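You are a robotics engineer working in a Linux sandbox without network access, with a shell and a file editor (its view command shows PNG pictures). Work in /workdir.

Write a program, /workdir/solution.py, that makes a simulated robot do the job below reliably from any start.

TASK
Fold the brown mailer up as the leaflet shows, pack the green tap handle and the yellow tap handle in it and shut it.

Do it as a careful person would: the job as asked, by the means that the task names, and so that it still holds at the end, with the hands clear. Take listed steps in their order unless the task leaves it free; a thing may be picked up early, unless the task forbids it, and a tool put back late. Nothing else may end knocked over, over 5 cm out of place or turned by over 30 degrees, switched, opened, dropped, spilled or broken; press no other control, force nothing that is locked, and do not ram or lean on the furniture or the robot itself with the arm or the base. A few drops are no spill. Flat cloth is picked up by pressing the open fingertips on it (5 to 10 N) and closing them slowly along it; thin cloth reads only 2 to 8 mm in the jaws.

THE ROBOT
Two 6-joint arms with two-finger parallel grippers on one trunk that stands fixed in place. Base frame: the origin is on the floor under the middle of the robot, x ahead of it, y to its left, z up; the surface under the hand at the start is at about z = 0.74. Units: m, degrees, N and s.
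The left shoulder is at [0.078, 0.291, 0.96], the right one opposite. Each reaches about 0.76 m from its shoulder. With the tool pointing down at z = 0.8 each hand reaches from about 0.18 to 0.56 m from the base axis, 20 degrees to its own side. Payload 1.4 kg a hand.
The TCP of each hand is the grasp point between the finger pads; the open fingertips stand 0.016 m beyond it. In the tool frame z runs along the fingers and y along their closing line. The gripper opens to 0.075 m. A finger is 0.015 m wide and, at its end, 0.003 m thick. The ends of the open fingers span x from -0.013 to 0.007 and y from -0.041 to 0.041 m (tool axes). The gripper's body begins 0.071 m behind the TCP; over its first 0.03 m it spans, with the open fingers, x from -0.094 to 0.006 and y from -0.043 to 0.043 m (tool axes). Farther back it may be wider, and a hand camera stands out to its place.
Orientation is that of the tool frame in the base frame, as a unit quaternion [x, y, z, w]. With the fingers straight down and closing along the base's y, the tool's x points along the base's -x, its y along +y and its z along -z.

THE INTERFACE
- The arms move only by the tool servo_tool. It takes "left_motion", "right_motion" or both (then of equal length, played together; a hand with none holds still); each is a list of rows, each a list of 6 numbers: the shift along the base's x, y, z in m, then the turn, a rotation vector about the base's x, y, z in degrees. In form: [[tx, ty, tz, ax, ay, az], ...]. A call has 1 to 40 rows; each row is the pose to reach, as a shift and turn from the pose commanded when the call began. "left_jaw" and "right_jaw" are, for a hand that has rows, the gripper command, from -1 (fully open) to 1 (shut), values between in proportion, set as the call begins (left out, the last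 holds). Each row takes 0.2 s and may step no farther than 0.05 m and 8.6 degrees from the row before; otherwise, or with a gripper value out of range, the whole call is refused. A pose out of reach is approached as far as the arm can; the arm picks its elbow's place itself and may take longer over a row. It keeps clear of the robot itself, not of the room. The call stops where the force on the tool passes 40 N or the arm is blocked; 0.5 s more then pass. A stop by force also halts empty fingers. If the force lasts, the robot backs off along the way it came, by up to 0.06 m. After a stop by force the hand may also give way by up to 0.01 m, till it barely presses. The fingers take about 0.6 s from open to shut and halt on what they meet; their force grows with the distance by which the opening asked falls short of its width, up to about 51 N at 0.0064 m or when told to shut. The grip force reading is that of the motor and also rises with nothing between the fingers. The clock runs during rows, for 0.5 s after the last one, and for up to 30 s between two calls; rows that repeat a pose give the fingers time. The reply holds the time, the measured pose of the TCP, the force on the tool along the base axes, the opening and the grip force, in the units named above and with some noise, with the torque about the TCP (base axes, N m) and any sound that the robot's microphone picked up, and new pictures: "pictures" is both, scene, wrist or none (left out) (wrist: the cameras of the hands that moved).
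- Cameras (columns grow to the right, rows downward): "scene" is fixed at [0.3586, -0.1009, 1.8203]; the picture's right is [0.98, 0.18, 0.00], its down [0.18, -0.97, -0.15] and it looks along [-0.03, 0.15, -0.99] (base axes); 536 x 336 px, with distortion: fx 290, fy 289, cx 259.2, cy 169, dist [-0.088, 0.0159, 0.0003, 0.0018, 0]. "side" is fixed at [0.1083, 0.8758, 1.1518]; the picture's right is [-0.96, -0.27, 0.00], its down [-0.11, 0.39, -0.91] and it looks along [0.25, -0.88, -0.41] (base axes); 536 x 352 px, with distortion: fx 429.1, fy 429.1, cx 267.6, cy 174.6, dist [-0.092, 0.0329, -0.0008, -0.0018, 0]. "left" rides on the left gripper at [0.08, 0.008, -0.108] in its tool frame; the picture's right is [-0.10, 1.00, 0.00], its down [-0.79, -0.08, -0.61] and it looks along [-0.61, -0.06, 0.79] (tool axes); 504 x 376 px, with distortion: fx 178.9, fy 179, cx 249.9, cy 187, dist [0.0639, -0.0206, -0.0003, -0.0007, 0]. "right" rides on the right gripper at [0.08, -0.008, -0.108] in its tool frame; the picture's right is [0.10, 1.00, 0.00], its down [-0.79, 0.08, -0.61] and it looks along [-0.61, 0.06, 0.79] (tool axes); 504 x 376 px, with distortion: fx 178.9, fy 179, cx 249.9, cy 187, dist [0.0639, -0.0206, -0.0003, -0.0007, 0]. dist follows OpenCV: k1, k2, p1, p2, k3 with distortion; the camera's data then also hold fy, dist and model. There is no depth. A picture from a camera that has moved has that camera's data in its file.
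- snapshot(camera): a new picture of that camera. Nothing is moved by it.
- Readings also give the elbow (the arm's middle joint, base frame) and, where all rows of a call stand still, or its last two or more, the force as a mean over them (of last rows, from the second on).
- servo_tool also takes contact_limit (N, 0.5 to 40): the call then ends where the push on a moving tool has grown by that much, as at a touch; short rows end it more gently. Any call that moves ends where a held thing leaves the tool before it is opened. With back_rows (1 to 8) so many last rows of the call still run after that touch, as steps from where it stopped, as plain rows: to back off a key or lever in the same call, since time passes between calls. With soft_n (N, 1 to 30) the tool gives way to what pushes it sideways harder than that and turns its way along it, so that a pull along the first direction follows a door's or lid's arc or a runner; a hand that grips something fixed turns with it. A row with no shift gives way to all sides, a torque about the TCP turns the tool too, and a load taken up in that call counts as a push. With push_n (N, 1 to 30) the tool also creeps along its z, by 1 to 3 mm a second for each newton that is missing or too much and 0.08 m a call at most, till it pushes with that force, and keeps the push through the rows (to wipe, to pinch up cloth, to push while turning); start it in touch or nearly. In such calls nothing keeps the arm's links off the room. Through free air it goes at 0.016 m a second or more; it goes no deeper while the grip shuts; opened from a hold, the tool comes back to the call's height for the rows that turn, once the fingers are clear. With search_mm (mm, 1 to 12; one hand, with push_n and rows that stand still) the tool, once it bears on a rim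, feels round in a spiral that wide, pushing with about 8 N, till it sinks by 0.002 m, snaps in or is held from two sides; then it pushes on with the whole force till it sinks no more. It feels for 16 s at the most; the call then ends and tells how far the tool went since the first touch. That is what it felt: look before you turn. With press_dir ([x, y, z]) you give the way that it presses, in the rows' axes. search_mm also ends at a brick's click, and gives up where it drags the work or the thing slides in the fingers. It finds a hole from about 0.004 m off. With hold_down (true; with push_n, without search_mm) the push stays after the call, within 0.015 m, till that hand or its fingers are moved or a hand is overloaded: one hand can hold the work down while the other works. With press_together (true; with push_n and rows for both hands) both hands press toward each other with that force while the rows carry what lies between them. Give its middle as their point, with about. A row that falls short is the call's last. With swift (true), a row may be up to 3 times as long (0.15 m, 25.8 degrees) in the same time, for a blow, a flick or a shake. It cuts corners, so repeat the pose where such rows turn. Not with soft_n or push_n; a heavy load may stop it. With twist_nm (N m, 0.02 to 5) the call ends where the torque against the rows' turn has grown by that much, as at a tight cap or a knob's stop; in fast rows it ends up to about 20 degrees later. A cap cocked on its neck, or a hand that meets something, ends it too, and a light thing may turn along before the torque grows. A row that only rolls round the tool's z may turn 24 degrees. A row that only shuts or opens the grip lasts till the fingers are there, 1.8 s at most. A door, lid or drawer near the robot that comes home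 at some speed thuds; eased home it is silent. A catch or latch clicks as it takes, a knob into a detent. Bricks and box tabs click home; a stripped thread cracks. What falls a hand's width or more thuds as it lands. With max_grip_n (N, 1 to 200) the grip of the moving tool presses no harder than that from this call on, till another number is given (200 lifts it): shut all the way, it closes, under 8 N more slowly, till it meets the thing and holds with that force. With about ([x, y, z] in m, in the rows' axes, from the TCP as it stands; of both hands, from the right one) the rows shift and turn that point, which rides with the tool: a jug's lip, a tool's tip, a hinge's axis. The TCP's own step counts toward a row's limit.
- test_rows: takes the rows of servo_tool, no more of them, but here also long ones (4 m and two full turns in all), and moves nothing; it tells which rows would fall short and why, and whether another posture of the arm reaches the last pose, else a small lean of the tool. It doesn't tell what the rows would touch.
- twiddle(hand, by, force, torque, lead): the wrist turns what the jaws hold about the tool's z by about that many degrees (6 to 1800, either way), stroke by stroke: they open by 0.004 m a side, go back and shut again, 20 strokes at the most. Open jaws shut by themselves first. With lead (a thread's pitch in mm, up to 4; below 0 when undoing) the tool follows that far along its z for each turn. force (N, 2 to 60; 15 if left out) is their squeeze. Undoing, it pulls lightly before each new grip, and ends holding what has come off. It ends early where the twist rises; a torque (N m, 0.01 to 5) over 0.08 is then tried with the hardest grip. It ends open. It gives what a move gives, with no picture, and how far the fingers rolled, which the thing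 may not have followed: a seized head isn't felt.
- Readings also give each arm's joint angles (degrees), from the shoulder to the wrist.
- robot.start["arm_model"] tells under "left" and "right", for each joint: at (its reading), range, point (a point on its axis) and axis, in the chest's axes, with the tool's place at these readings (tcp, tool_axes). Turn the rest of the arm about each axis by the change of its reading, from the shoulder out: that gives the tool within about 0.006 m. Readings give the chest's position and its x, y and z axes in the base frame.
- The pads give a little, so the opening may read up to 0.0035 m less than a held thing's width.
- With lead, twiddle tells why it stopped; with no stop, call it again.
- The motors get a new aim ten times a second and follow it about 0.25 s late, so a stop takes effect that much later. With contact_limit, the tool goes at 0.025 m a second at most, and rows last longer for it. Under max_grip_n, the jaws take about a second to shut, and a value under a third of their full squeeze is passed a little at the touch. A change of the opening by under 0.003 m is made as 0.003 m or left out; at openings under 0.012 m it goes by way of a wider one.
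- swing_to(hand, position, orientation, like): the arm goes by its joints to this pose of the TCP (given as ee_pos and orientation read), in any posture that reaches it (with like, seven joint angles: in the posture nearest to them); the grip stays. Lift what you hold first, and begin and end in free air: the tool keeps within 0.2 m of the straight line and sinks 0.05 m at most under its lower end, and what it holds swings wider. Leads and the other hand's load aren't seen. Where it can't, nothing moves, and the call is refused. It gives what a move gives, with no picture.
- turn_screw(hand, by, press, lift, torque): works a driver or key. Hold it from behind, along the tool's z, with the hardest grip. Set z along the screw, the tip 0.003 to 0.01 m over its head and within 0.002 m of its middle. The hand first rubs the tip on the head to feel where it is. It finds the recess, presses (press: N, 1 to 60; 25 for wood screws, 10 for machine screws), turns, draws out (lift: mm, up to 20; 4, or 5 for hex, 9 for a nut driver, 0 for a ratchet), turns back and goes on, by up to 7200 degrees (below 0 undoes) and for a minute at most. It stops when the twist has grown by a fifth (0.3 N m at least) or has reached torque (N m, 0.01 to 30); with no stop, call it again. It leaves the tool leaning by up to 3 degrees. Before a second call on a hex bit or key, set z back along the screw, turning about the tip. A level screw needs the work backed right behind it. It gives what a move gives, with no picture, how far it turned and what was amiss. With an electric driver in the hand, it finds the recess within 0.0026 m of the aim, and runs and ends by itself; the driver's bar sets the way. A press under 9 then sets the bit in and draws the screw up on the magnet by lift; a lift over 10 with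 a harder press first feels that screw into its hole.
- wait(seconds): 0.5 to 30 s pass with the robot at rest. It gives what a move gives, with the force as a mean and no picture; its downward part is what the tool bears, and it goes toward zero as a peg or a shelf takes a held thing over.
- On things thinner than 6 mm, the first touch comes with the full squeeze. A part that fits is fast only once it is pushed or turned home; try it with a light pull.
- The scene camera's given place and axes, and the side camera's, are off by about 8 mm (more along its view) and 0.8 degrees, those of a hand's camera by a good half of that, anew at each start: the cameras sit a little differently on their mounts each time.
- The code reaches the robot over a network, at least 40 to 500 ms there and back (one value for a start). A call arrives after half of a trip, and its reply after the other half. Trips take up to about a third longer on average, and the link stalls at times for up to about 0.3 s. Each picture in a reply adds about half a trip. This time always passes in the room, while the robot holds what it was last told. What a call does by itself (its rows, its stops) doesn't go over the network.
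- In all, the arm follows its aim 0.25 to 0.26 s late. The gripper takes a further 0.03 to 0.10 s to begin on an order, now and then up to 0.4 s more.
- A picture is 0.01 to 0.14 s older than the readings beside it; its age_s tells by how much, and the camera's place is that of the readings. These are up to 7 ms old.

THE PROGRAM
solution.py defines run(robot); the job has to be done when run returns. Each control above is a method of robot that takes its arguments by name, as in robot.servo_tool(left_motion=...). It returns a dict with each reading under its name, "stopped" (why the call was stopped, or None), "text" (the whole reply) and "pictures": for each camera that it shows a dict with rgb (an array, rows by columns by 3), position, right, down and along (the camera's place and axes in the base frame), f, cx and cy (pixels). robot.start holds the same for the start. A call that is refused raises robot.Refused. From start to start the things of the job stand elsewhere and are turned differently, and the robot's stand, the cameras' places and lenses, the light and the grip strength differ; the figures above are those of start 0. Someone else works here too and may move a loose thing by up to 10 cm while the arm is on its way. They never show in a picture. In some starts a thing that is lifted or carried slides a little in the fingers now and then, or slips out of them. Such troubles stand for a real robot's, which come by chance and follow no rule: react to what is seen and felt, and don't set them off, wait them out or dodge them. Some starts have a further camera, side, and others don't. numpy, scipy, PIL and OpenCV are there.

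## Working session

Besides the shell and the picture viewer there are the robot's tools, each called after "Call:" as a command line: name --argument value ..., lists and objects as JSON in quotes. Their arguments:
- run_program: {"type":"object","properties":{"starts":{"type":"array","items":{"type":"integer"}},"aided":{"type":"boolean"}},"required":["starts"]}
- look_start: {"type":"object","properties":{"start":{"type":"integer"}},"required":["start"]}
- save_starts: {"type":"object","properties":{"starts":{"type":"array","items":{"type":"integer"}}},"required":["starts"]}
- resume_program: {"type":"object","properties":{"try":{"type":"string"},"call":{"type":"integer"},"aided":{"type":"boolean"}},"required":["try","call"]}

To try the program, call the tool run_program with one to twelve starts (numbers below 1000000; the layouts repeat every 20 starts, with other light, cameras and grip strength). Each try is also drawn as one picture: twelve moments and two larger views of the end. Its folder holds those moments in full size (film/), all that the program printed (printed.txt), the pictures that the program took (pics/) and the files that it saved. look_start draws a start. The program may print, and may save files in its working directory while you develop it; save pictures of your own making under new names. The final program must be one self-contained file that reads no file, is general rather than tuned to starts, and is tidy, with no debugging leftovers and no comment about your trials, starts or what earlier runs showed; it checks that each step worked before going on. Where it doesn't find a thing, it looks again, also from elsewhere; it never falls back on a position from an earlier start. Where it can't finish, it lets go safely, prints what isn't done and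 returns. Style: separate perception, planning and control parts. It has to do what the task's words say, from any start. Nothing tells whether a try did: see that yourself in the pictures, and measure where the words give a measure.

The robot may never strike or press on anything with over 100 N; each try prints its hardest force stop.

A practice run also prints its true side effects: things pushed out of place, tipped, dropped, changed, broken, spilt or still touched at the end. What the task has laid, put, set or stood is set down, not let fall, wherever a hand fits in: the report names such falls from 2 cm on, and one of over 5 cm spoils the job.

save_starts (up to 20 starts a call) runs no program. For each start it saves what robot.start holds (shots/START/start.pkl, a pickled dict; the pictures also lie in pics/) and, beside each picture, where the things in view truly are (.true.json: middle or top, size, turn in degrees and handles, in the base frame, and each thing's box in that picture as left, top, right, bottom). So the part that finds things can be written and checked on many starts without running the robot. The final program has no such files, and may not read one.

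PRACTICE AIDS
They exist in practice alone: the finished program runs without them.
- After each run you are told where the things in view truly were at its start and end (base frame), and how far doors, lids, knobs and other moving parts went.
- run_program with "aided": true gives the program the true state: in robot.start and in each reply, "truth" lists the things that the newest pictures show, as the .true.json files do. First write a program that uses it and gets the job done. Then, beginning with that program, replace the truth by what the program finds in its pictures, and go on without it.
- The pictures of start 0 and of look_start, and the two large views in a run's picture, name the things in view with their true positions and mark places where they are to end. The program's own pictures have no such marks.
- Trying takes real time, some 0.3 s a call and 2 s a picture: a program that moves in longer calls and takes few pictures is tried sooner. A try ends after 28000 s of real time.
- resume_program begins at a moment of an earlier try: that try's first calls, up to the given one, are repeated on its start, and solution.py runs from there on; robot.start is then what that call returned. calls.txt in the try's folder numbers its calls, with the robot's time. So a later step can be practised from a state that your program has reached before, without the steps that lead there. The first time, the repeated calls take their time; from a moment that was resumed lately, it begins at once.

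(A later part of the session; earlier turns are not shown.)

```bash
cd /workdir; cat src/20_kinematics.py src/50_control.py
```

```text
# ======================================================================================
# Kinematics
# ======================================================================================

JOINTS = [0, 1, 3, 4, 5, 6]
TIP_Z = 16.0
JAW_SPAN = 75.0


class Chain:
    """An arm's kinematics, from the model that the robot gives of itself."""

    def __init__(self, model, chest):
        self.rest = np.array(model["at"])[JOINTS]
        self.limits = np.array(model["range"])[JOINTS]
        self.points = carry(chest, np.array(model["point"])[JOINTS] * 1000)
        self.axes = unit(np.array(model["axis"])[JOINTS]) @ chest[:3, :3].T
        x, _, z = model["tool_axes"]
        self.tool = chest @ pose(axes(z, x), np.array(model["tcp"]) * 1000)

    def joints(self, q):
        """The tool's pose, and a point on each joint's axis and that axis."""
        r, t = np.eye(3), np.zeros(3)
        points, directions = np.empty((6, 3)), np.empty((6, 3))
        for i in range(6):
            points[i], directions[i] = r @ self.points[i] + t, r @ self.axes[i]
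            r = r @ rotation(self.axes[i] * (q[i] - self.rest[i]))
            t = points[i] - r @ self.points[i]
        return pose(r, t) @ self.tool, points, directions

    def forward(self, q):
        return self.joints(q)[0]

    def jacobian(self, q, point=(0, 0, 0)):
        """Shift (mm) of a point of the tool and turn (radians) for a radian of each joint."""
        tool, points, directions = self.joints(q)
        return tool, np.vstack([np.cross(directions, carry(tool, point) - points).T, directions.T])

    def weight(self, q):
        """Roughly the torque (N mm) that the arm's weight puts on each joint."""
        tool, points, directions = self.joints(q)
        middles = np.array([(points[1] + points[2]) / 2, (points[2] + points[3]) / 2, points[4],
                            carry(tool, (-30, 0, -100))])
        borne = np.arange(6)[:, None] <= [1, 2, 3, 5]
        return (np.cross(directions[:, None], middles - points[:, None])[..., 2] * borne) @ [-13.7, -9.8, -4.9, -7.8]

    def solve(self, target, seed):
        """Joint angles near the seed that give this pose, or None."""
        q = np.array(seed, float)
        weight = np.array([1, 1, 1, 200, 200, 200.0])
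        for _ in range(40):
            tool, jacobian = self.jacobian(q)
            error = weight * np.r_[target[:3, 3] - tool[:3, 3],
                                   np.radians(rotation_vector(target[:3, :3] @ tool[:3, :3].T))]
            if np.abs(error).max() < 0.01:
                return q
            a = jacobian * weight[:, None]
            step = np.degrees(np.linalg.solve(a.T @ a + np.eye(6), a.T @ error))
            q += step * min(1.0, 20.0 / np.abs(step).max())
        return None

    def margin(self, q):
        """Degrees that are left to the nearest joint limit."""
        return min((q - self.limits[:, 0]).min(), (self.limits[:, 1] - q).min())


def box_points(low, high, spacing=10.0):
    """Points on the faces of a box."""
    ticks = [np.linspace(a, b, max(2, int(round((b - a) / spacing)) + 1)) for a, b in zip(low, high)]
    grid = np.stack(np.meshgrid(*ticks), axis=-1).reshape(-1, 3)
    return grid[((grid == low) | (grid == high)).any(axis=1)]


def finger_points(opening):
    """Points on both fingers, in the tool's frame."""
    profile = np.array([(16, -4, 2.3), (0, -19, 4.9), (-10, -29, 6.8), (-30, -50, 14), (-40, -68, 18.5),
                        (-50, -94, 23), (-58, -94, 24)])
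    points = []
    for z in np.r_[np.arange(16, -10, -3.0), np.arange(-10, -59, -6.0)]:
        heel, thick = (np.interp(-z, -profile[:, 0], profile[:, k]) for k in (1, 2))
        for x in np.linspace(heel, 7, int((7 - heel) / (3 if z > -10 else 7)) + 2):
            points += [(x, s * (opening / 2 + t), z) for s in (1, -1) for t in (0, thick)]
    return np.array(points)


@lru_cache
def hand_cloud(opening):
    """Points on the gripper with its motors and camera, in the tool's frame."""
    angles, heights = np.meshgrid(np.arange(0, 360, 20), np.arange(-190, -85, 10))
    motors = np.stack([-44 + 30 * cos(angles), 30 * sin(angles), heights], axis=-1).reshape(-1, 3)
    return np.vstack([finger_points(opening), box_points((-94, -43, -88), (6, 43, -58)), motors,
                      box_points((-10, -12, -122), (70, 12, -106)), box_points((68, -20, -122), (94, 20, -95))])


def link_balls(chain, q):
    """Middles and radii of balls that cover the arm's links and wrist motors."""
    _, points, directions = chain.joints(q)
    middles = [*np.linspace(points[1], points[2], 8), *np.linspace(points[2], points[3], 10),
               points[3] + 15 * directions[3], points[3] - 15 * directions[3],
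               *(points[4] + reach * directions[4] for reach in (-40, -15, 10, 32))]
    return np.array(middles), np.array([45.0] * 8 + [40.0] * 12 + [38.0] * 4)


class Shape:
    """What an arm fills of the room at some joint angles."""

    def __init__(self, chain, q, opening):
        self.hand = carry(chain.forward(q), hand_cloud(int(round(opening / 5)) * 5))
        self.middles, self.radii = link_balls(chain, q)

    def gap(self, other):
        tree = cKDTree(other.hand)
        return min(tree.query(self.hand, distance_upper_bound=60)[0].min(),
                   (tree.query(self.middles)[0] - self.radii).min(),
                   (cKDTree(self.hand).query(other.middles)[0] - other.radii).min(),
                   (np.linalg.norm(self.middles[:, None] - other.middles, axis=2)
                    - self.radii[:, None] - other.radii).min())

    def gap_to(self, distance):
        """The gap to a thing, given the function for the distance of points from it."""
        return min(distance(self.hand).min(), (distance(self.middles[8:]) - self.radii[8:]).min())


def trunk_distance(points):
    """Distance from the space that the robot keeps free before its trunk."""
    beyond = np.stack([points[:, 0] - 165.0, points[:, 2] - 915.0, np.abs(points[:, 1]) - 450.0], axis=1)
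    return np.linalg.norm(np.maximum(beyond, 0), axis=1) + np.minimum(beyond.max(axis=1), 0)


# ======================================================================================
# Control
# ======================================================================================

FRICTION_LAG = np.array([0.48, 0.5, 0.6, 0.85, 0.85, 0.85])
LAG_PER_TORQUE = np.array([0.1, 0.125, 0.09, 0.25, 1.2, 0.0]) / 1000
UNBORNE_WEIGHT = 0.03
JOINT_STIFFNESS = np.array([70.0, 70.0, 70.0, 20.0, 20.0, 10.0]) * 1000
ROW_SHIFT, ROW_TURN, MOST_ROWS = 48.0, 8.3, 40


def read_pose(reply, hand):
    x, y, z, w = unit(reply[f"{hand}_orientation"])
    v = np.array([x, y, z])
    matrix = (w * w - v @ v) * np.eye(3) + 2 * np.outer(v, v) + 2 * w * np.cross(np.eye(3), v)
    return pose(matrix, np.array(reply[f"{hand}_ee_pos"]) * 1000)


class Arm:
    """One arm: its readings, its errors as far as they are known, and what it was last told."""

    def __init__(self, name, start):
        self.name = name
        chest = pose(np.array(start["chest axes"]).T, np.array(start["chest position"]) * 1000)
        self.chain = Chain(start["arm_model"][name], chest)
        self.offsets = np.zeros(6)
        self.mount = self.given_mount = inverse(read_pose(start, name)) @ View(name, start["pictures"][name]).given
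        self.lags = np.array([FRICTION_LAG, FRICTION_LAG])
        self.read(start)
        self.give_in()

    def read(self, reply):
        coarse = np.array(reply[f"{self.name}_joint angles"])[JOINTS]
        fine = self.chain.solve(read_pose(reply, self.name), coarse)
        self.q = coarse if fine is None or np.abs(fine - coarse).max() > 1 else fine
        self.opening = reply[f"{self.name}_gripper_width"] * 1000
        self.force = np.array(reply[f"{self.name}_wrist_force"])

    def give_in(self):
        """The robot has taken the measured pose as its command."""
        self.aim, self.goal, self.push = self.q.copy(), self.q.copy(), np.zeros(3)

    @property
    def pose(self):
        return self.chain.forward(self.q + self.offsets)

    @property
    def target(self):
        return self.chain.forward(self.goal + self.offsets)

    @property
    def miss(self):
        """From where the fingertips are to where they are meant to be."""
        return carry(self.target, TIP) - carry(self.pose, TIP)

    def trace(self, steps):
        """Joint readings that put the true tool at each step's pose."""
        goals, q = [], self.goal + self.offsets
        for step in steps:
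            q = self.chain.solve(step.pose, q)
            if q is None or self.chain.margin(q - self.offsets) < 1.5:
                raise Trouble(f"the {self.name} arm cannot reach a pose that it needs")
            goals.append(q - self.offsets)
        return np.array(goals)

    def bend(self, q, push):
        """How far the soft joints must be commanded beyond their place to push with this force,
        and by how much more their friction then makes them trail."""
        torque, weight = self.chain.jacobian(q, TIP)[1][:3].T @ push, self.chain.weight(q)
        return (np.degrees((torque - UNBORNE_WEIGHT * weight) / JOINT_STIFFNESS),
                LAG_PER_TORQUE * np.abs(torque - weight))

    def push_for(self, shift):
        """The force with which the soft joints resist this shift of the fingertips."""
        jacobian = self.chain.jacobian(self.q, TIP)[1][:3]
        return np.linalg.solve(jacobian / JOINT_STIFFNESS @ jacobian.T, shift)

    def lead(self, goals, steps, linger):
        """Commands for the rows: ahead of the goal by the friction's lag while a joint moves."""
        aims, bend = [], self.bend(self.goal, self.push)[0]
        was = self.goal if np.any(self.push) else self.q
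        for goal, step in zip(goals, steps):
            before, (bend, lag) = bend, self.bend(goal, step.push)
            way = np.clip((goal - was) / 0.04 + np.clip((bend - before) / 0.1, -1, 1), -1, 1)
            aims.append(goal + bend + way * (lag + np.where(way > 0, *self.lags)))
            was = goal
        aims += [aims[-1]] * linger + [was + bend]
        limits = self.chain.limits
        return np.clip(aims, limits[:, 0] + 0.3, limits[:, 1] - 0.3), way

    def learn(self, way):
        """After a move through free air, what is left of each joint's error is a lag misjudged."""
        for j in np.flatnonzero(np.abs(way) == 1):
            row = 0 if way[j] > 0 else 1
            self.lags[row, j] += 0.5 * np.clip((self.goal[j] - self.q[j]) * way[j], -0.4, 0.4)


class Rig:
    """Both arms and the cameras."""

    def __init__(self, robot):
        self.robot = robot
        self.reply = robot.start
        self.clicks = 0
        self.arms = {hand: Arm(hand, robot.start) for hand in HANDS}

    def call(self, control, **arguments):
        self.reply = getattr(self.robot, control)(**arguments)
        self.clicks += "click" in self.reply["text"]
        for arm in self.arms.values():
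            arm.read(self.reply)
        return self.reply

    def look(self, camera):
        self.shot = self.robot.snapshot(camera=camera)
        view = View(camera, self.shot["pictures"][camera])
        if camera in self.arms:
            arm = self.arms[camera]
            view.joints = arm.chain.solve(view.given @ inverse(arm.given_mount), arm.q)
            view.opening, view.pose = arm.opening, arm.chain.forward(view.joints + arm.offsets) @ arm.mount
        return view

    def move(self, paths, speed=30.0, spin=6.0, jaws=None, linger=1, free=False, **options):
        """Takes the hands along their paths of steps together; speed and spin are for one row."""
        steps = {hand: subdivide(Step(self.arms[hand].target, self.arms[hand].push), path, speed, spin)
                 for hand, path in paths.items()}
        count = max(map(len, steps.values()))
        aims, goals, ways = {}, {}, {}
        for hand, own in steps.items():
            arm = self.arms[hand]
            goals[hand] = arm.trace(own)
            aims[hand], ways[hand] = arm.lead(goals[hand], own, linger + count - len(own))
        for hand, opening in (jaws or {}).items():
            options[f"{hand}_jaw"] = float(np.clip(1 - 2 * opening / JAW_SPAN, -1, 1))
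        self.play(aims, options)
        for hand, own in steps.items():
            arm = self.arms[hand]
            arm.goal, arm.push = goals[hand][-1], own[-1].push
            if free:
                arm.learn(ways[hand])

    def paced(self, rows):
        """The rows, with more between them wherever one step would be too long."""
        last, out = {hand: self.arms[hand].aim for hand in rows[0]}, []
        for row in rows:
            parts = max(row_count(*map(self.arms[hand].chain.forward, (last[hand], row[hand])),
                                  ROW_SHIFT, ROW_TURN, (0, 0, 0)) for hand in row)
            out += [{hand: last[hand] + (row[hand] - last[hand]) * (k + 1) / parts for hand in row}
                    for k in range(parts)]
            last = row
        return out

    def play(self, aims, options):
        """Sends joint commands as rows. A stop because card has slid off the fingers is no trouble."""
        rows = [dict(zip(aims, row)) for row in zip(*aims.values())]
        while rows:
            rows = self.paced(rows)
            chunk, rows = rows[:MOST_ROWS], rows[MOST_ROWS:]
            for hand in chunk[0]:
                arm = self.arms[hand]
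                origin = arm.chain.forward(arm.aim)
                options[f"{hand}_motion"] = [
                    [*(t[:3, 3] - origin[:3, 3]) / 1000, *rotation_vector(t[:3, :3] @ origin[:3, :3].T)]
                    for t in (arm.chain.forward(row[hand]) for row in chunk)]
                arm.aim = chunk[-1][hand]
            reply = self.call("servo_tool", **options)
            if "left the tool" in (reply["stopped"] or ""):
                held = {hand: arm.aim for hand, arm in self.arms.items()}
                rows = [{**held, **row} for row in chunk[int(re.search(r"row (\d+)", reply["stopped"])[1]) - 1:] + rows]
                for arm in self.arms.values():
                    arm.aim = arm.q.copy()
            elif reply["stopped"] or "out of reach" in reply["text"]:
                for arm in self.arms.values():
                    arm.give_in()
                raise Trouble(f"a move ended early: {reply['stopped'] or 'out of reach'}")

    def follow(self, hand, path, speed=5.0, most=8.0, rows=2):
        """Takes a hand along a path against a load, pushing harder, up to a limit, wherever it falls behind."""
        arm = self.arms[hand]
        steps, extra = subdivide(Step(arm.target, arm.push), path, speed, 6.0), np.zeros(3)
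        for first in range(0, len(steps), rows):
            self.move({hand: [Step(step.pose, step.push + extra) for step in steps[first:first + rows]]})
            extra += 0.8 * arm.push_for(arm.miss)
            extra *= min(1.0, most / (np.linalg.norm(extra) + 1e-9))

    def settle(self, *hands, within=0.7):
        """Nudges hands that are in free air until they are where they are meant to be."""
        for _ in range(3):
            off = [hand for hand in hands if np.linalg.norm(self.arms[hand].miss) > within]
            if not off:
                return
            self.move({hand: [Step(self.arms[hand].target)] for hand in off}, linger=2, free=True)

    def grip(self, hand, opening, **options):
        """Opens or shuts the fingers while the arm holds still."""
        self.call("servo_tool", **{f"{hand}_motion": [[0.0] * 6] * 2,
                                   f"{hand}_jaw": float(np.clip(1 - 2 * opening / JAW_SPAN, -1, 1))}, **options)
```

```bash
cd /workdir; cat src/30_perception.py src/35_calibration.py src/40_planning.py src/45_routes.py
```

```text
# ======================================================================================
# Perception
# ======================================================================================

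class View:
    """One picture, with its lens and the pose (camera to base frame) at which it is taken to be."""

    def __init__(self, name, picture):
        self.name = name
        self.rgb = np.asarray(picture["rgb"], np.float32)
        self.focal = np.array([picture["f"], picture.get("fy", picture["f"])])
        self.centre = np.array([picture["cx"], picture["cy"]])
        self.dist = np.array(picture.get("dist", np.zeros(5)), float)
        self.given = pose(axes(picture["along"], picture["right"]), np.array(picture["position"]) * 1000)
        self.pose = self.given
        self.grey = self.rgb.mean(axis=2)
        self.warmth = self.rgb[..., 0] - self.rgb[..., 2]
        self.joints = None
        self.opening = None

    def pixels(self, local):
        """Pixels of points given in the camera's frame."""
        xy = local[..., :2] / np.maximum(local[..., 2:], 1.0)
        x, y = xy[..., 0], xy[..., 1]
        r2 = np.minimum(x * x + y * y, 3.5)
        k1, k2, p1, p2, k3 = self.dist
        bent = xy * (1 + r2 * (k1 + r2 * (k2 + r2 * k3)))[..., None]
        bent += np.stack([2 * p1 * x * y + p2 * (r2 + 2 * x * x), p1 * (r2 + 2 * y * y) + 2 * p2 * x * y], -1)
        return bent * self.focal + self.centre

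    def project(self, points):
        return self.pixels(carry(inverse(self.pose), points))

    def on_plane(self, pixels, z):
        """Where the rays through these pixels meet a level plane."""
        matrix = np.array([[self.focal[0], 0, self.centre[0]], [0, self.focal[1], self.centre[1]], [0, 0, 1]])
        xy = cv2.undistortPoints(np.asarray(pixels, float).reshape(-1, 1, 2), matrix, self.dist)[:, 0]
        rays = np.c_[xy, np.ones(len(xy))] @ self.pose[:3, :3].T
        return self.pose[:3, 3] + rays * ((z - self.pose[2, 3]) / rays[:, 2])[:, None]


def sample(image, pixels):
    return map_coordinates(image, [pixels[..., 1], pixels[..., 0]], order=1, cval=np.nan)


def strongest(response, offsets):
    """Offset, to a fraction of a step, and height of the peak in each row."""
    response = np.nan_to_num(response)
    rows = np.arange(len(response))
    k = response[:, 1:-1].argmax(axis=1) + 1
    a, b, c = response[rows, k - 1], response[rows, k], response[rows, k + 1]
    shift = np.clip(0.5 * (a - c) / np.minimum(a - 2 * b + c, -1e-9), -1, 1)
    return offsets[k] + shift * (offsets[1] - offsets[0]), b, k


def image_normals(view, local, along, outward):
    """Pixels of edge points given in the camera's frame, and the edges' outward normals there."""
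    uv = view.pixels(local)
    normals = unit((view.pixels(local + along) - uv)[:, ::-1] * [1, -1])
    return uv, normals * np.sign(((view.pixels(local + outward) - uv) * normals).sum(axis=1))[:, None]


def blank_outline(spacing=4.0):
    """Points on the top face's outline of the flat blank, with outward normals; slits are left out."""
    points, normals = [], []
    for _, _, _, outline in PANELS.values():
        corners = np.array([c[:2] for c in outline], float)
        turn = np.sign(cv2.contourArea(corners.astype(np.float32), oriented=True))
        for a, b, (_, _, cut) in zip(corners, np.roll(corners, -1, axis=0), outline):
            length = np.linalg.norm(b - a)
            if cut and length > 5:
                count = max(1, int(length / spacing))
                points += [a + (b - a) * (k + 0.5) / count for k in range(count)]
                normals += [turn * np.array([b[1] - a[1], a[0] - b[0]]) / length] * count
    points, normals = np.array(points), np.array(normals)
    free = ~on_blank(points + 4.5 * normals)
    return np.c_[points[free], np.full(free.sum(), CARD)], np.c_[normals[free], np.zeros(free.sum())]


def blank_mask():
    """The flat blank at a pixel a mm, its origin at MASK_ORIGIN."""
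    mask = np.zeros((2 * MASK_ORIGIN, 2 * MASK_ORIGIN), np.uint8)
    for _, _, _, outline in PANELS.values():
        cv2.fillPoly(mask, [np.int32(np.round([np.add(c[:2], MASK_ORIGIN) for c in outline]))], 1)
    return mask


def on_blank(points):
    ij = np.clip(np.round(points[..., :2]).astype(int) + MASK_ORIGIN, 0, 2 * MASK_ORIGIN - 1)
    return BLANK_MASK[ij[..., 1], ij[..., 0]] > 0


MASK_ORIGIN = 320
BLANK_MASK = blank_mask()
OUTLINE, OUTLINE_NORMALS = blank_outline()


def find_outline(view, blank_to_camera, reach):
    """Where the card's colour ends near each point of the flat blank's outline: points, pixels, normals."""
    local, turn = carry(blank_to_camera, OUTLINE), blank_to_camera[:3, :3].T
    uv, normals = image_normals(view, local, np.cross(OUTLINE_NORMALS, [0, 0, 1]) @ turn, OUTLINE_NORMALS @ turn)
    offsets = np.arange(-reach - 4, reach + 4.01, 0.5)
    line = uv[:, None] + normals[:, None] * offsets[:, None]
    warmth, grey = sample(view.warmth, line), sample(view.grey, line)
    fall = -gaussian_filter1d(np.nan_to_num(warmth), 2, axis=1, order=1)[:, 7:-7]
    offset, strength, k = strongest(fall, offsets[7:-7])
    rows = np.arange(len(uv))
    inside, outside = grey[rows, k], grey[rows, k + 14]
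    good = (strength > 0.016 * inside) & (outside > 0.55 * inside) & np.isfinite(grey).all(axis=1) & (local[:, 2] > 30)
    if view.joints is not None:
        good &= uv[:, 1] < view.centre[1] + 70
    return OUTLINE[good], (uv + normals * offset[:, None])[good], normals[good]


SIGHT_PIVOT = np.array([0, 0, 150.0])
ARM_NOISE = np.array([0.25, 0.25, 0.25, 0.8, 0.8, 0.8])


def pose_error(t):
    """A small move in a camera's frame, as a turn about and a shift of a point near the fingertips."""
    return np.r_[rotation_vector(t), carry(t, SIGHT_PIVOT) - SIGHT_PIVOT]


def align_blank(view, blank_to_camera):
    """The flat blank's pose in a camera's frame, from a guess; its weight, and how many edge points fit."""
    x = np.zeros(6)

    def moved(x):
        return pose(None, x[3:]) @ turn_about(SIGHT_PIVOT, x[:3]) @ blank_to_camera

    for reach in (20, 14, 8, 4, 2, 2):
        points, pixels, normals = find_outline(view, moved(x), reach)
        fit = least_squares(lambda x: np.r_[((view.pixels(carry(moved(x), points)) - pixels) * normals).sum(axis=1),
                                            x[:3] / 12, x[3:] / 33], x, loss="cauchy", f_scale=reach / 6)
        x = fit.x
    covariance = np.linalg.inv(fit.jac.T @ fit.jac + 1e-4 * np.eye(6)) + np.diag(ARM_NOISE ** 2)
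    return moved(x), np.linalg.inv(np.linalg.cholesky(covariance)), int((np.abs(fit.fun[:-6]) < 0.8).sum())


FINGER_EDGES = (((7, 2.6, 13), (7, 4.85, 0), (0, 1, 0)), ((7, 4.8, 0), (7, 6.3, -9), (0, 1, 0)),
                ((7, 7.5, -13), (7, 19.6, -42), (0, 1, 0)), ((-6.8, 0.3, 15.8), (-30.6, 0.3, -17.4), (0, -1, 0)))


def finger_edges(opening):
    """Points, directions and outward normals of the fingers' outlines as the hand's camera sees them."""
    points, along, outward = [], [], []
    for s in (1, -1):
        flip = np.array([1, s, 1])
        for a, b, out in FINGER_EDGES:
            a, b = ((np.array(p) + [0, opening / 2, 0]) * flip for p in (a, b))
            for share in np.linspace(0.05, 0.95, 8):
                points.append(a + (b - a) * share)
                along.append(unit(b - a))
                outward.append(np.array(out) * flip)
    return np.array(points), np.array(along), np.array(outward, float)


def find_fingers(views, mount):
    """How far a hand's camera sits from its given place, from the outline of the fingers in its pictures."""
    view = views[0]
    bright = np.log(np.max([v.rgb.max(axis=2) for v in views], axis=0) + 10)
    points, along, outward = finger_edges(np.median([v.opening for v in views]))
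    shift = np.zeros(3)
    for reach in (12, 8, 4, 2):
        to_camera = inverse(pose(None, shift) @ mount)
        turn = to_camera[:3, :3].T
        uv, normals = image_normals(view, carry(to_camera, points), along @ turn, outward @ turn)
        offsets = np.arange(-reach - 3, reach + 3.01, 0.5)
        profile = np.exp(sample(bright, uv[:, None] + normals[:, None] * offsets[:, None]))
        offset, _, _ = strongest(gaussian_filter1d(profile, 2, axis=1, order=1)[:, 5:-5], offsets[5:-5])
        pixels = uv + normals * offset[:, None]
        fit = least_squares(lambda x: np.r_[((view.pixels(carry(inverse(pose(None, x) @ mount), points)) - pixels)
                                             * normals).sum(axis=1), x / 10], shift, loss="cauchy", f_scale=reach / 5)
        shift = fit.x
    return shift


def calibrate(arms, sightings, fingers, blank):
    """Joint offsets and camera mounts of both arms, and the blank's pose, from the hands' views of it.

    A sighting is a hand, its joint readings, the blank's pose in its camera and the weight of that pose.
    """
    spread = np.r_[np.tile(np.r_[[3.0] * 6, [4.0] * 3, [0.3] * 3], 2), [30.0] * 3]

    def unpack(x):
        parts = dict(zip(HANDS, (x[:12], x[12:24])))
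        mounts = {hand: shifted(arms[hand].mount, p[6:9]) @ pose(rotation(p[9:])) for hand, p in parts.items()}
        return parts, mounts, blank @ planar(*x[24:], z=0)

    def residuals(x):
        parts, mounts, place = unpack(x)
        out = [x / spread] + [(parts[hand][6:9] - fingers[hand]) / 1.0 for hand in HANDS]
        for hand, joints, seen, weight in sightings:
            camera = arms[hand].chain.forward(joints + parts[hand][:6]) @ mounts[hand]
            out.append(weight @ pose_error(inverse(camera) @ place @ inverse(seen)))
        return np.concatenate(out)

    fit = least_squares(residuals, np.zeros(27), loss="soft_l1")
    fit = least_squares(residuals, fit.x, loss="cauchy", f_scale=2.0)
    parts, mounts, place = unpack(fit.x)
    misfits = np.sqrt((fit.fun[33:].reshape(-1, 6) ** 2).mean(axis=1))
    return {hand: p[:6] for hand, p in parts.items()}, mounts, place, misfits


# ======================================================================================
# Planning
# ======================================================================================

TIP = np.array([0.0, 0.0, TIP_Z])


class Step:
    """A pose of the tool, and the force with which the fingertips are to push there."""

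    def __init__(self, tool, push=(0, 0, 0)):
        self.pose = tool
        self.push = np.asarray(push, float)


def placed(matrix, position, point=TIP):
    """The pose of a tool with these axes that has one of its points at a position."""
    return pose(matrix, np.asarray(position, float) - matrix @ point)


def shifted(t, shift):
    return pose(None, shift) @ t


def row_count(a, b, speed, spin, point=TIP):
    shift = np.linalg.norm(carry(b, point) - carry(a, point))
    turn = np.linalg.norm(rotation_vector(b[:3, :3] @ a[:3, :3].T))
    return max(1, int(np.ceil(max(shift / speed, turn / spin) - 1e-6)))


def subdivide(start, path, speed, spin):
    """The path in steps of one row, with the fingertips on straight lines."""
    steps = []
    for end in path:
        end = end if isinstance(end, Step) else Step(end)
        count = max(row_count(start.pose, end.pose, speed, spin),
                    int(np.ceil(np.linalg.norm(end.push - start.push) / 3 - 1e-6)))
        a, b = carry(start.pose, TIP), carry(end.pose, TIP)
        turn = rotation_vector(end.pose[:3, :3] @ start.pose[:3, :3].T)
        for share in np.arange(1, count + 1) / count:
            steps.append(Step(placed(rotation(turn * share) @ start.pose[:3, :3], a + (b - a) * share),
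                              start.push + (end.push - start.push) * share))
        start = end
    return steps


# Hand poses at the mailer are planned for the left hand and mirrored for the right one.
MIRROR = np.diag([1.0, -1.0, 1.0, 1.0])
DOWN = np.diag([-1.0, 1.0, -1.0])
UP = np.array([0.0, 0.0, 1.0])


def leaning(out, back=0.0, spin=0.0):
    """Axes of a tool that points down, is spun (90 puts its camera outboard) and leans outward and to the lid."""
    return rotation([-out, back, 0]) @ rotation([0, 0, -spin]) @ DOWN


def touching(lean, point, direction=-UP, force=0.0, clear=0.0):
    """The step at which shut fingers push on a surface at this point, or stand clear of it."""
    matrix, direction = leaning(*lean), unit(direction)
    lead = np.abs(direction @ matrix[:, :2]) @ [5.5, 2.3] + clear
    return Step(placed(matrix, point - direction * lead, (1.5, 0, TIP_Z)), direction * force)


def pushing(panel, folds, place, lean, force=0.0, clear=0.0):
    """The step at which shut fingers push on a panel's outer face, at a place of the flat blank."""
    t = panel_poses(folds)[panel]
    return touching(lean, carry(t, [*place, 0]), t[:3, 2], force, clear)


def between(keys, spacing):
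    """Rows of numbers, filled in evenly so that the first column changes by no more than the spacing."""
    keys = np.array(keys, float)
    rows = [keys[0]]
    for a, b in zip(keys, keys[1:]):
        rows += list(np.linspace(a, b, int(np.ceil(abs(b[0] - a[0]) / spacing + 1e-6)) + 1)[1:])
    return rows


def panel_points(outline, spacing=5.0):
    """Points all over a panel of the flat blank, in the middle of the card."""
    corners = np.array([c[:2] for c in outline], np.float32)
    grid = np.stack(np.meshgrid(*map(np.arange, corners.min(axis=0), corners.max(axis=0), [spacing] * 2)), axis=-1)
    points = [p for p in grid.reshape(-1, 2) if cv2.pointPolygonTest(corners, tuple(map(float, p)), False) > 0]
    for a, b in zip(corners, np.roll(corners, -1, axis=0)):
        points += list(np.linspace(a, b, int(np.linalg.norm(b - a) / spacing) + 1, endpoint=False))
    return np.c_[points, np.full(len(points), CARD / 2)]


PANEL_POINTS = {name: panel_points(panel[3]) for name, panel in PANELS.items()}
BALL = unit(box_points((-1, -1, -1), (1, 1, 1), 0.4))
DETOURS = [(0, 0, 60), (0, 0, 130), (0, 70, 20), (0, 80, 90), (0, 160, 60), (0, 150, 150), (-70, 0, 120),
           (-70, 120, 120), (60, 80, 120)]


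def mailer_points(place, folds):
    return np.vstack([carry(place @ t, PANEL_POINTS[name]) for name, t in panel_poses(folds).items()])


class Router:
    """Finds a way for one arm through free air, past some things and the other arm."""

    def __init__(self, chain, side, opening, things, other, load=np.empty((0, 3))):
        self.chain, self.side = chain, side
        cloud = np.vstack([hand_cloud(int(round(opening / 5)) * 5), load])
        self.cloud = cloud[np.unique(np.round(cloud / 9), axis=0, return_index=True)[1]]
        links = other.middles[:, None] + other.radii[:, None, None] * BALL
        self.trees = cKDTree(things), cKDTree(np.vstack([other.hand, links.reshape(-1, 3)]))

    def gaps(self, q):
        """The gaps to the things, the other arm, the table and the trunk."""
        hand = carry(self.chain.forward(q), self.cloud)
        middles, radii = (part[8:] for part in link_balls(self.chain, q))
        gaps = [min(tree.query(hand, distance_upper_bound=45)[0].min(),
                    (tree.query(middles, distance_upper_bound=90)[0] - radii).min()) for tree in self.trees]
        return np.array(gaps + [min(distance(hand).min(), (distance(middles) - radii).min())
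                                for distance in (lambda p: p[:, 2] - TABLE_Z, trunk_distance)])

    def marks(self, q):
        return carry(self.chain.forward(q), [TIP, (90, 0, -110), (-94, 0, -60), (-44, 0, -200)])

    def span(self, a, b):
        """About how far the hand goes between two postures."""
        return max(np.linalg.norm(self.marks(a) - self.marks(b), axis=1).max(), 2.0 * np.abs(a - b).max())

    def stops(self, q):
        """Postures near this one that may lead round an obstacle."""
        tool = self.chain.forward(q)
        poses = [tool @ pose(None, (0, 0, -50))] + [shifted(tool, np.multiply(d, (1, self.side, 1))) for d in DETOURS]
        return [s for s in (self.chain.solve(t, q) for t in poses) if s is not None and self.chain.margin(s) > 8]

    def route(self, start, end, room):
        """Postures from start to end, the ends left out. Less room is asked for near an end that has less."""
        ends = [(self.marks(q), self.gaps(q)) for q in (start, end)]

        def clear(q):
            marks = self.marks(q)
            need = np.min([gaps - 3 + 0.25 * np.linalg.norm(marks - at, axis=1).max() for at, gaps in ends], axis=0)
            return np.all(self.gaps(q) >= np.minimum(need, room * np.array([1, 1, 1, 0.5])))

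        def open_between(a, b):
            line = np.linspace(a, b, int(self.span(a, b) / 10) + 2)[1:-1]
            return all(map(clear, line[2::5])) and all(map(clear, line))

        if open_between(start, end):
            return []
        rest = self.chain.solve(placed(DOWN, (360, 330 * self.side, TABLE_Z + 200)), self.chain.rest)
        nodes = [start, end] + list(filter(clear, self.stops(start) + self.stops(end)
                                           + self.stops((start + end) / 2) + [rest]))
        costs = np.array([[self.span(a, b) + 40 for b in nodes] for a in nodes])
        checked = set()
        while True:
            before = dijkstra(costs, indices=1, return_predecessors=True)[1]
            if before[0] < 0:
                return None
            way = [0]
            while way[-1] != 1:
                way.append(before[way[-1]])
            for i, j in zip(way, way[1:]):
                if (i, j) not in checked and not open_between(nodes[i], nodes[j]):
                    costs[i, j] = costs[j, i] = np.inf
                    break
                checked.add((i, j))
            else:
                return [nodes[i] for i in way[1:-1]]

    def plan(self, start, target):
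        """Tool poses that lead from a posture to the target."""
        ends = [q for q in (self.chain.solve(target, seed) for seed in (start, self.chain.rest, start * [0, 1, 1, 0, 1, 0]))
                if q is not None and self.chain.margin(q) > 2]
        for room in (28.0, 18.0, 10.0) if ends else ():
            stops = self.route(start, ends[0], room)
            if stops is not None:
                stops = [start] + stops + ends[:1]
                return [self.chain.forward(q) for a, b in zip(stops, stops[1:])
                        for q in np.linspace(a, b, int(self.span(a, b) / 30) + 2)[1:]]
        raise Trouble("there is no free way for an arm")
```

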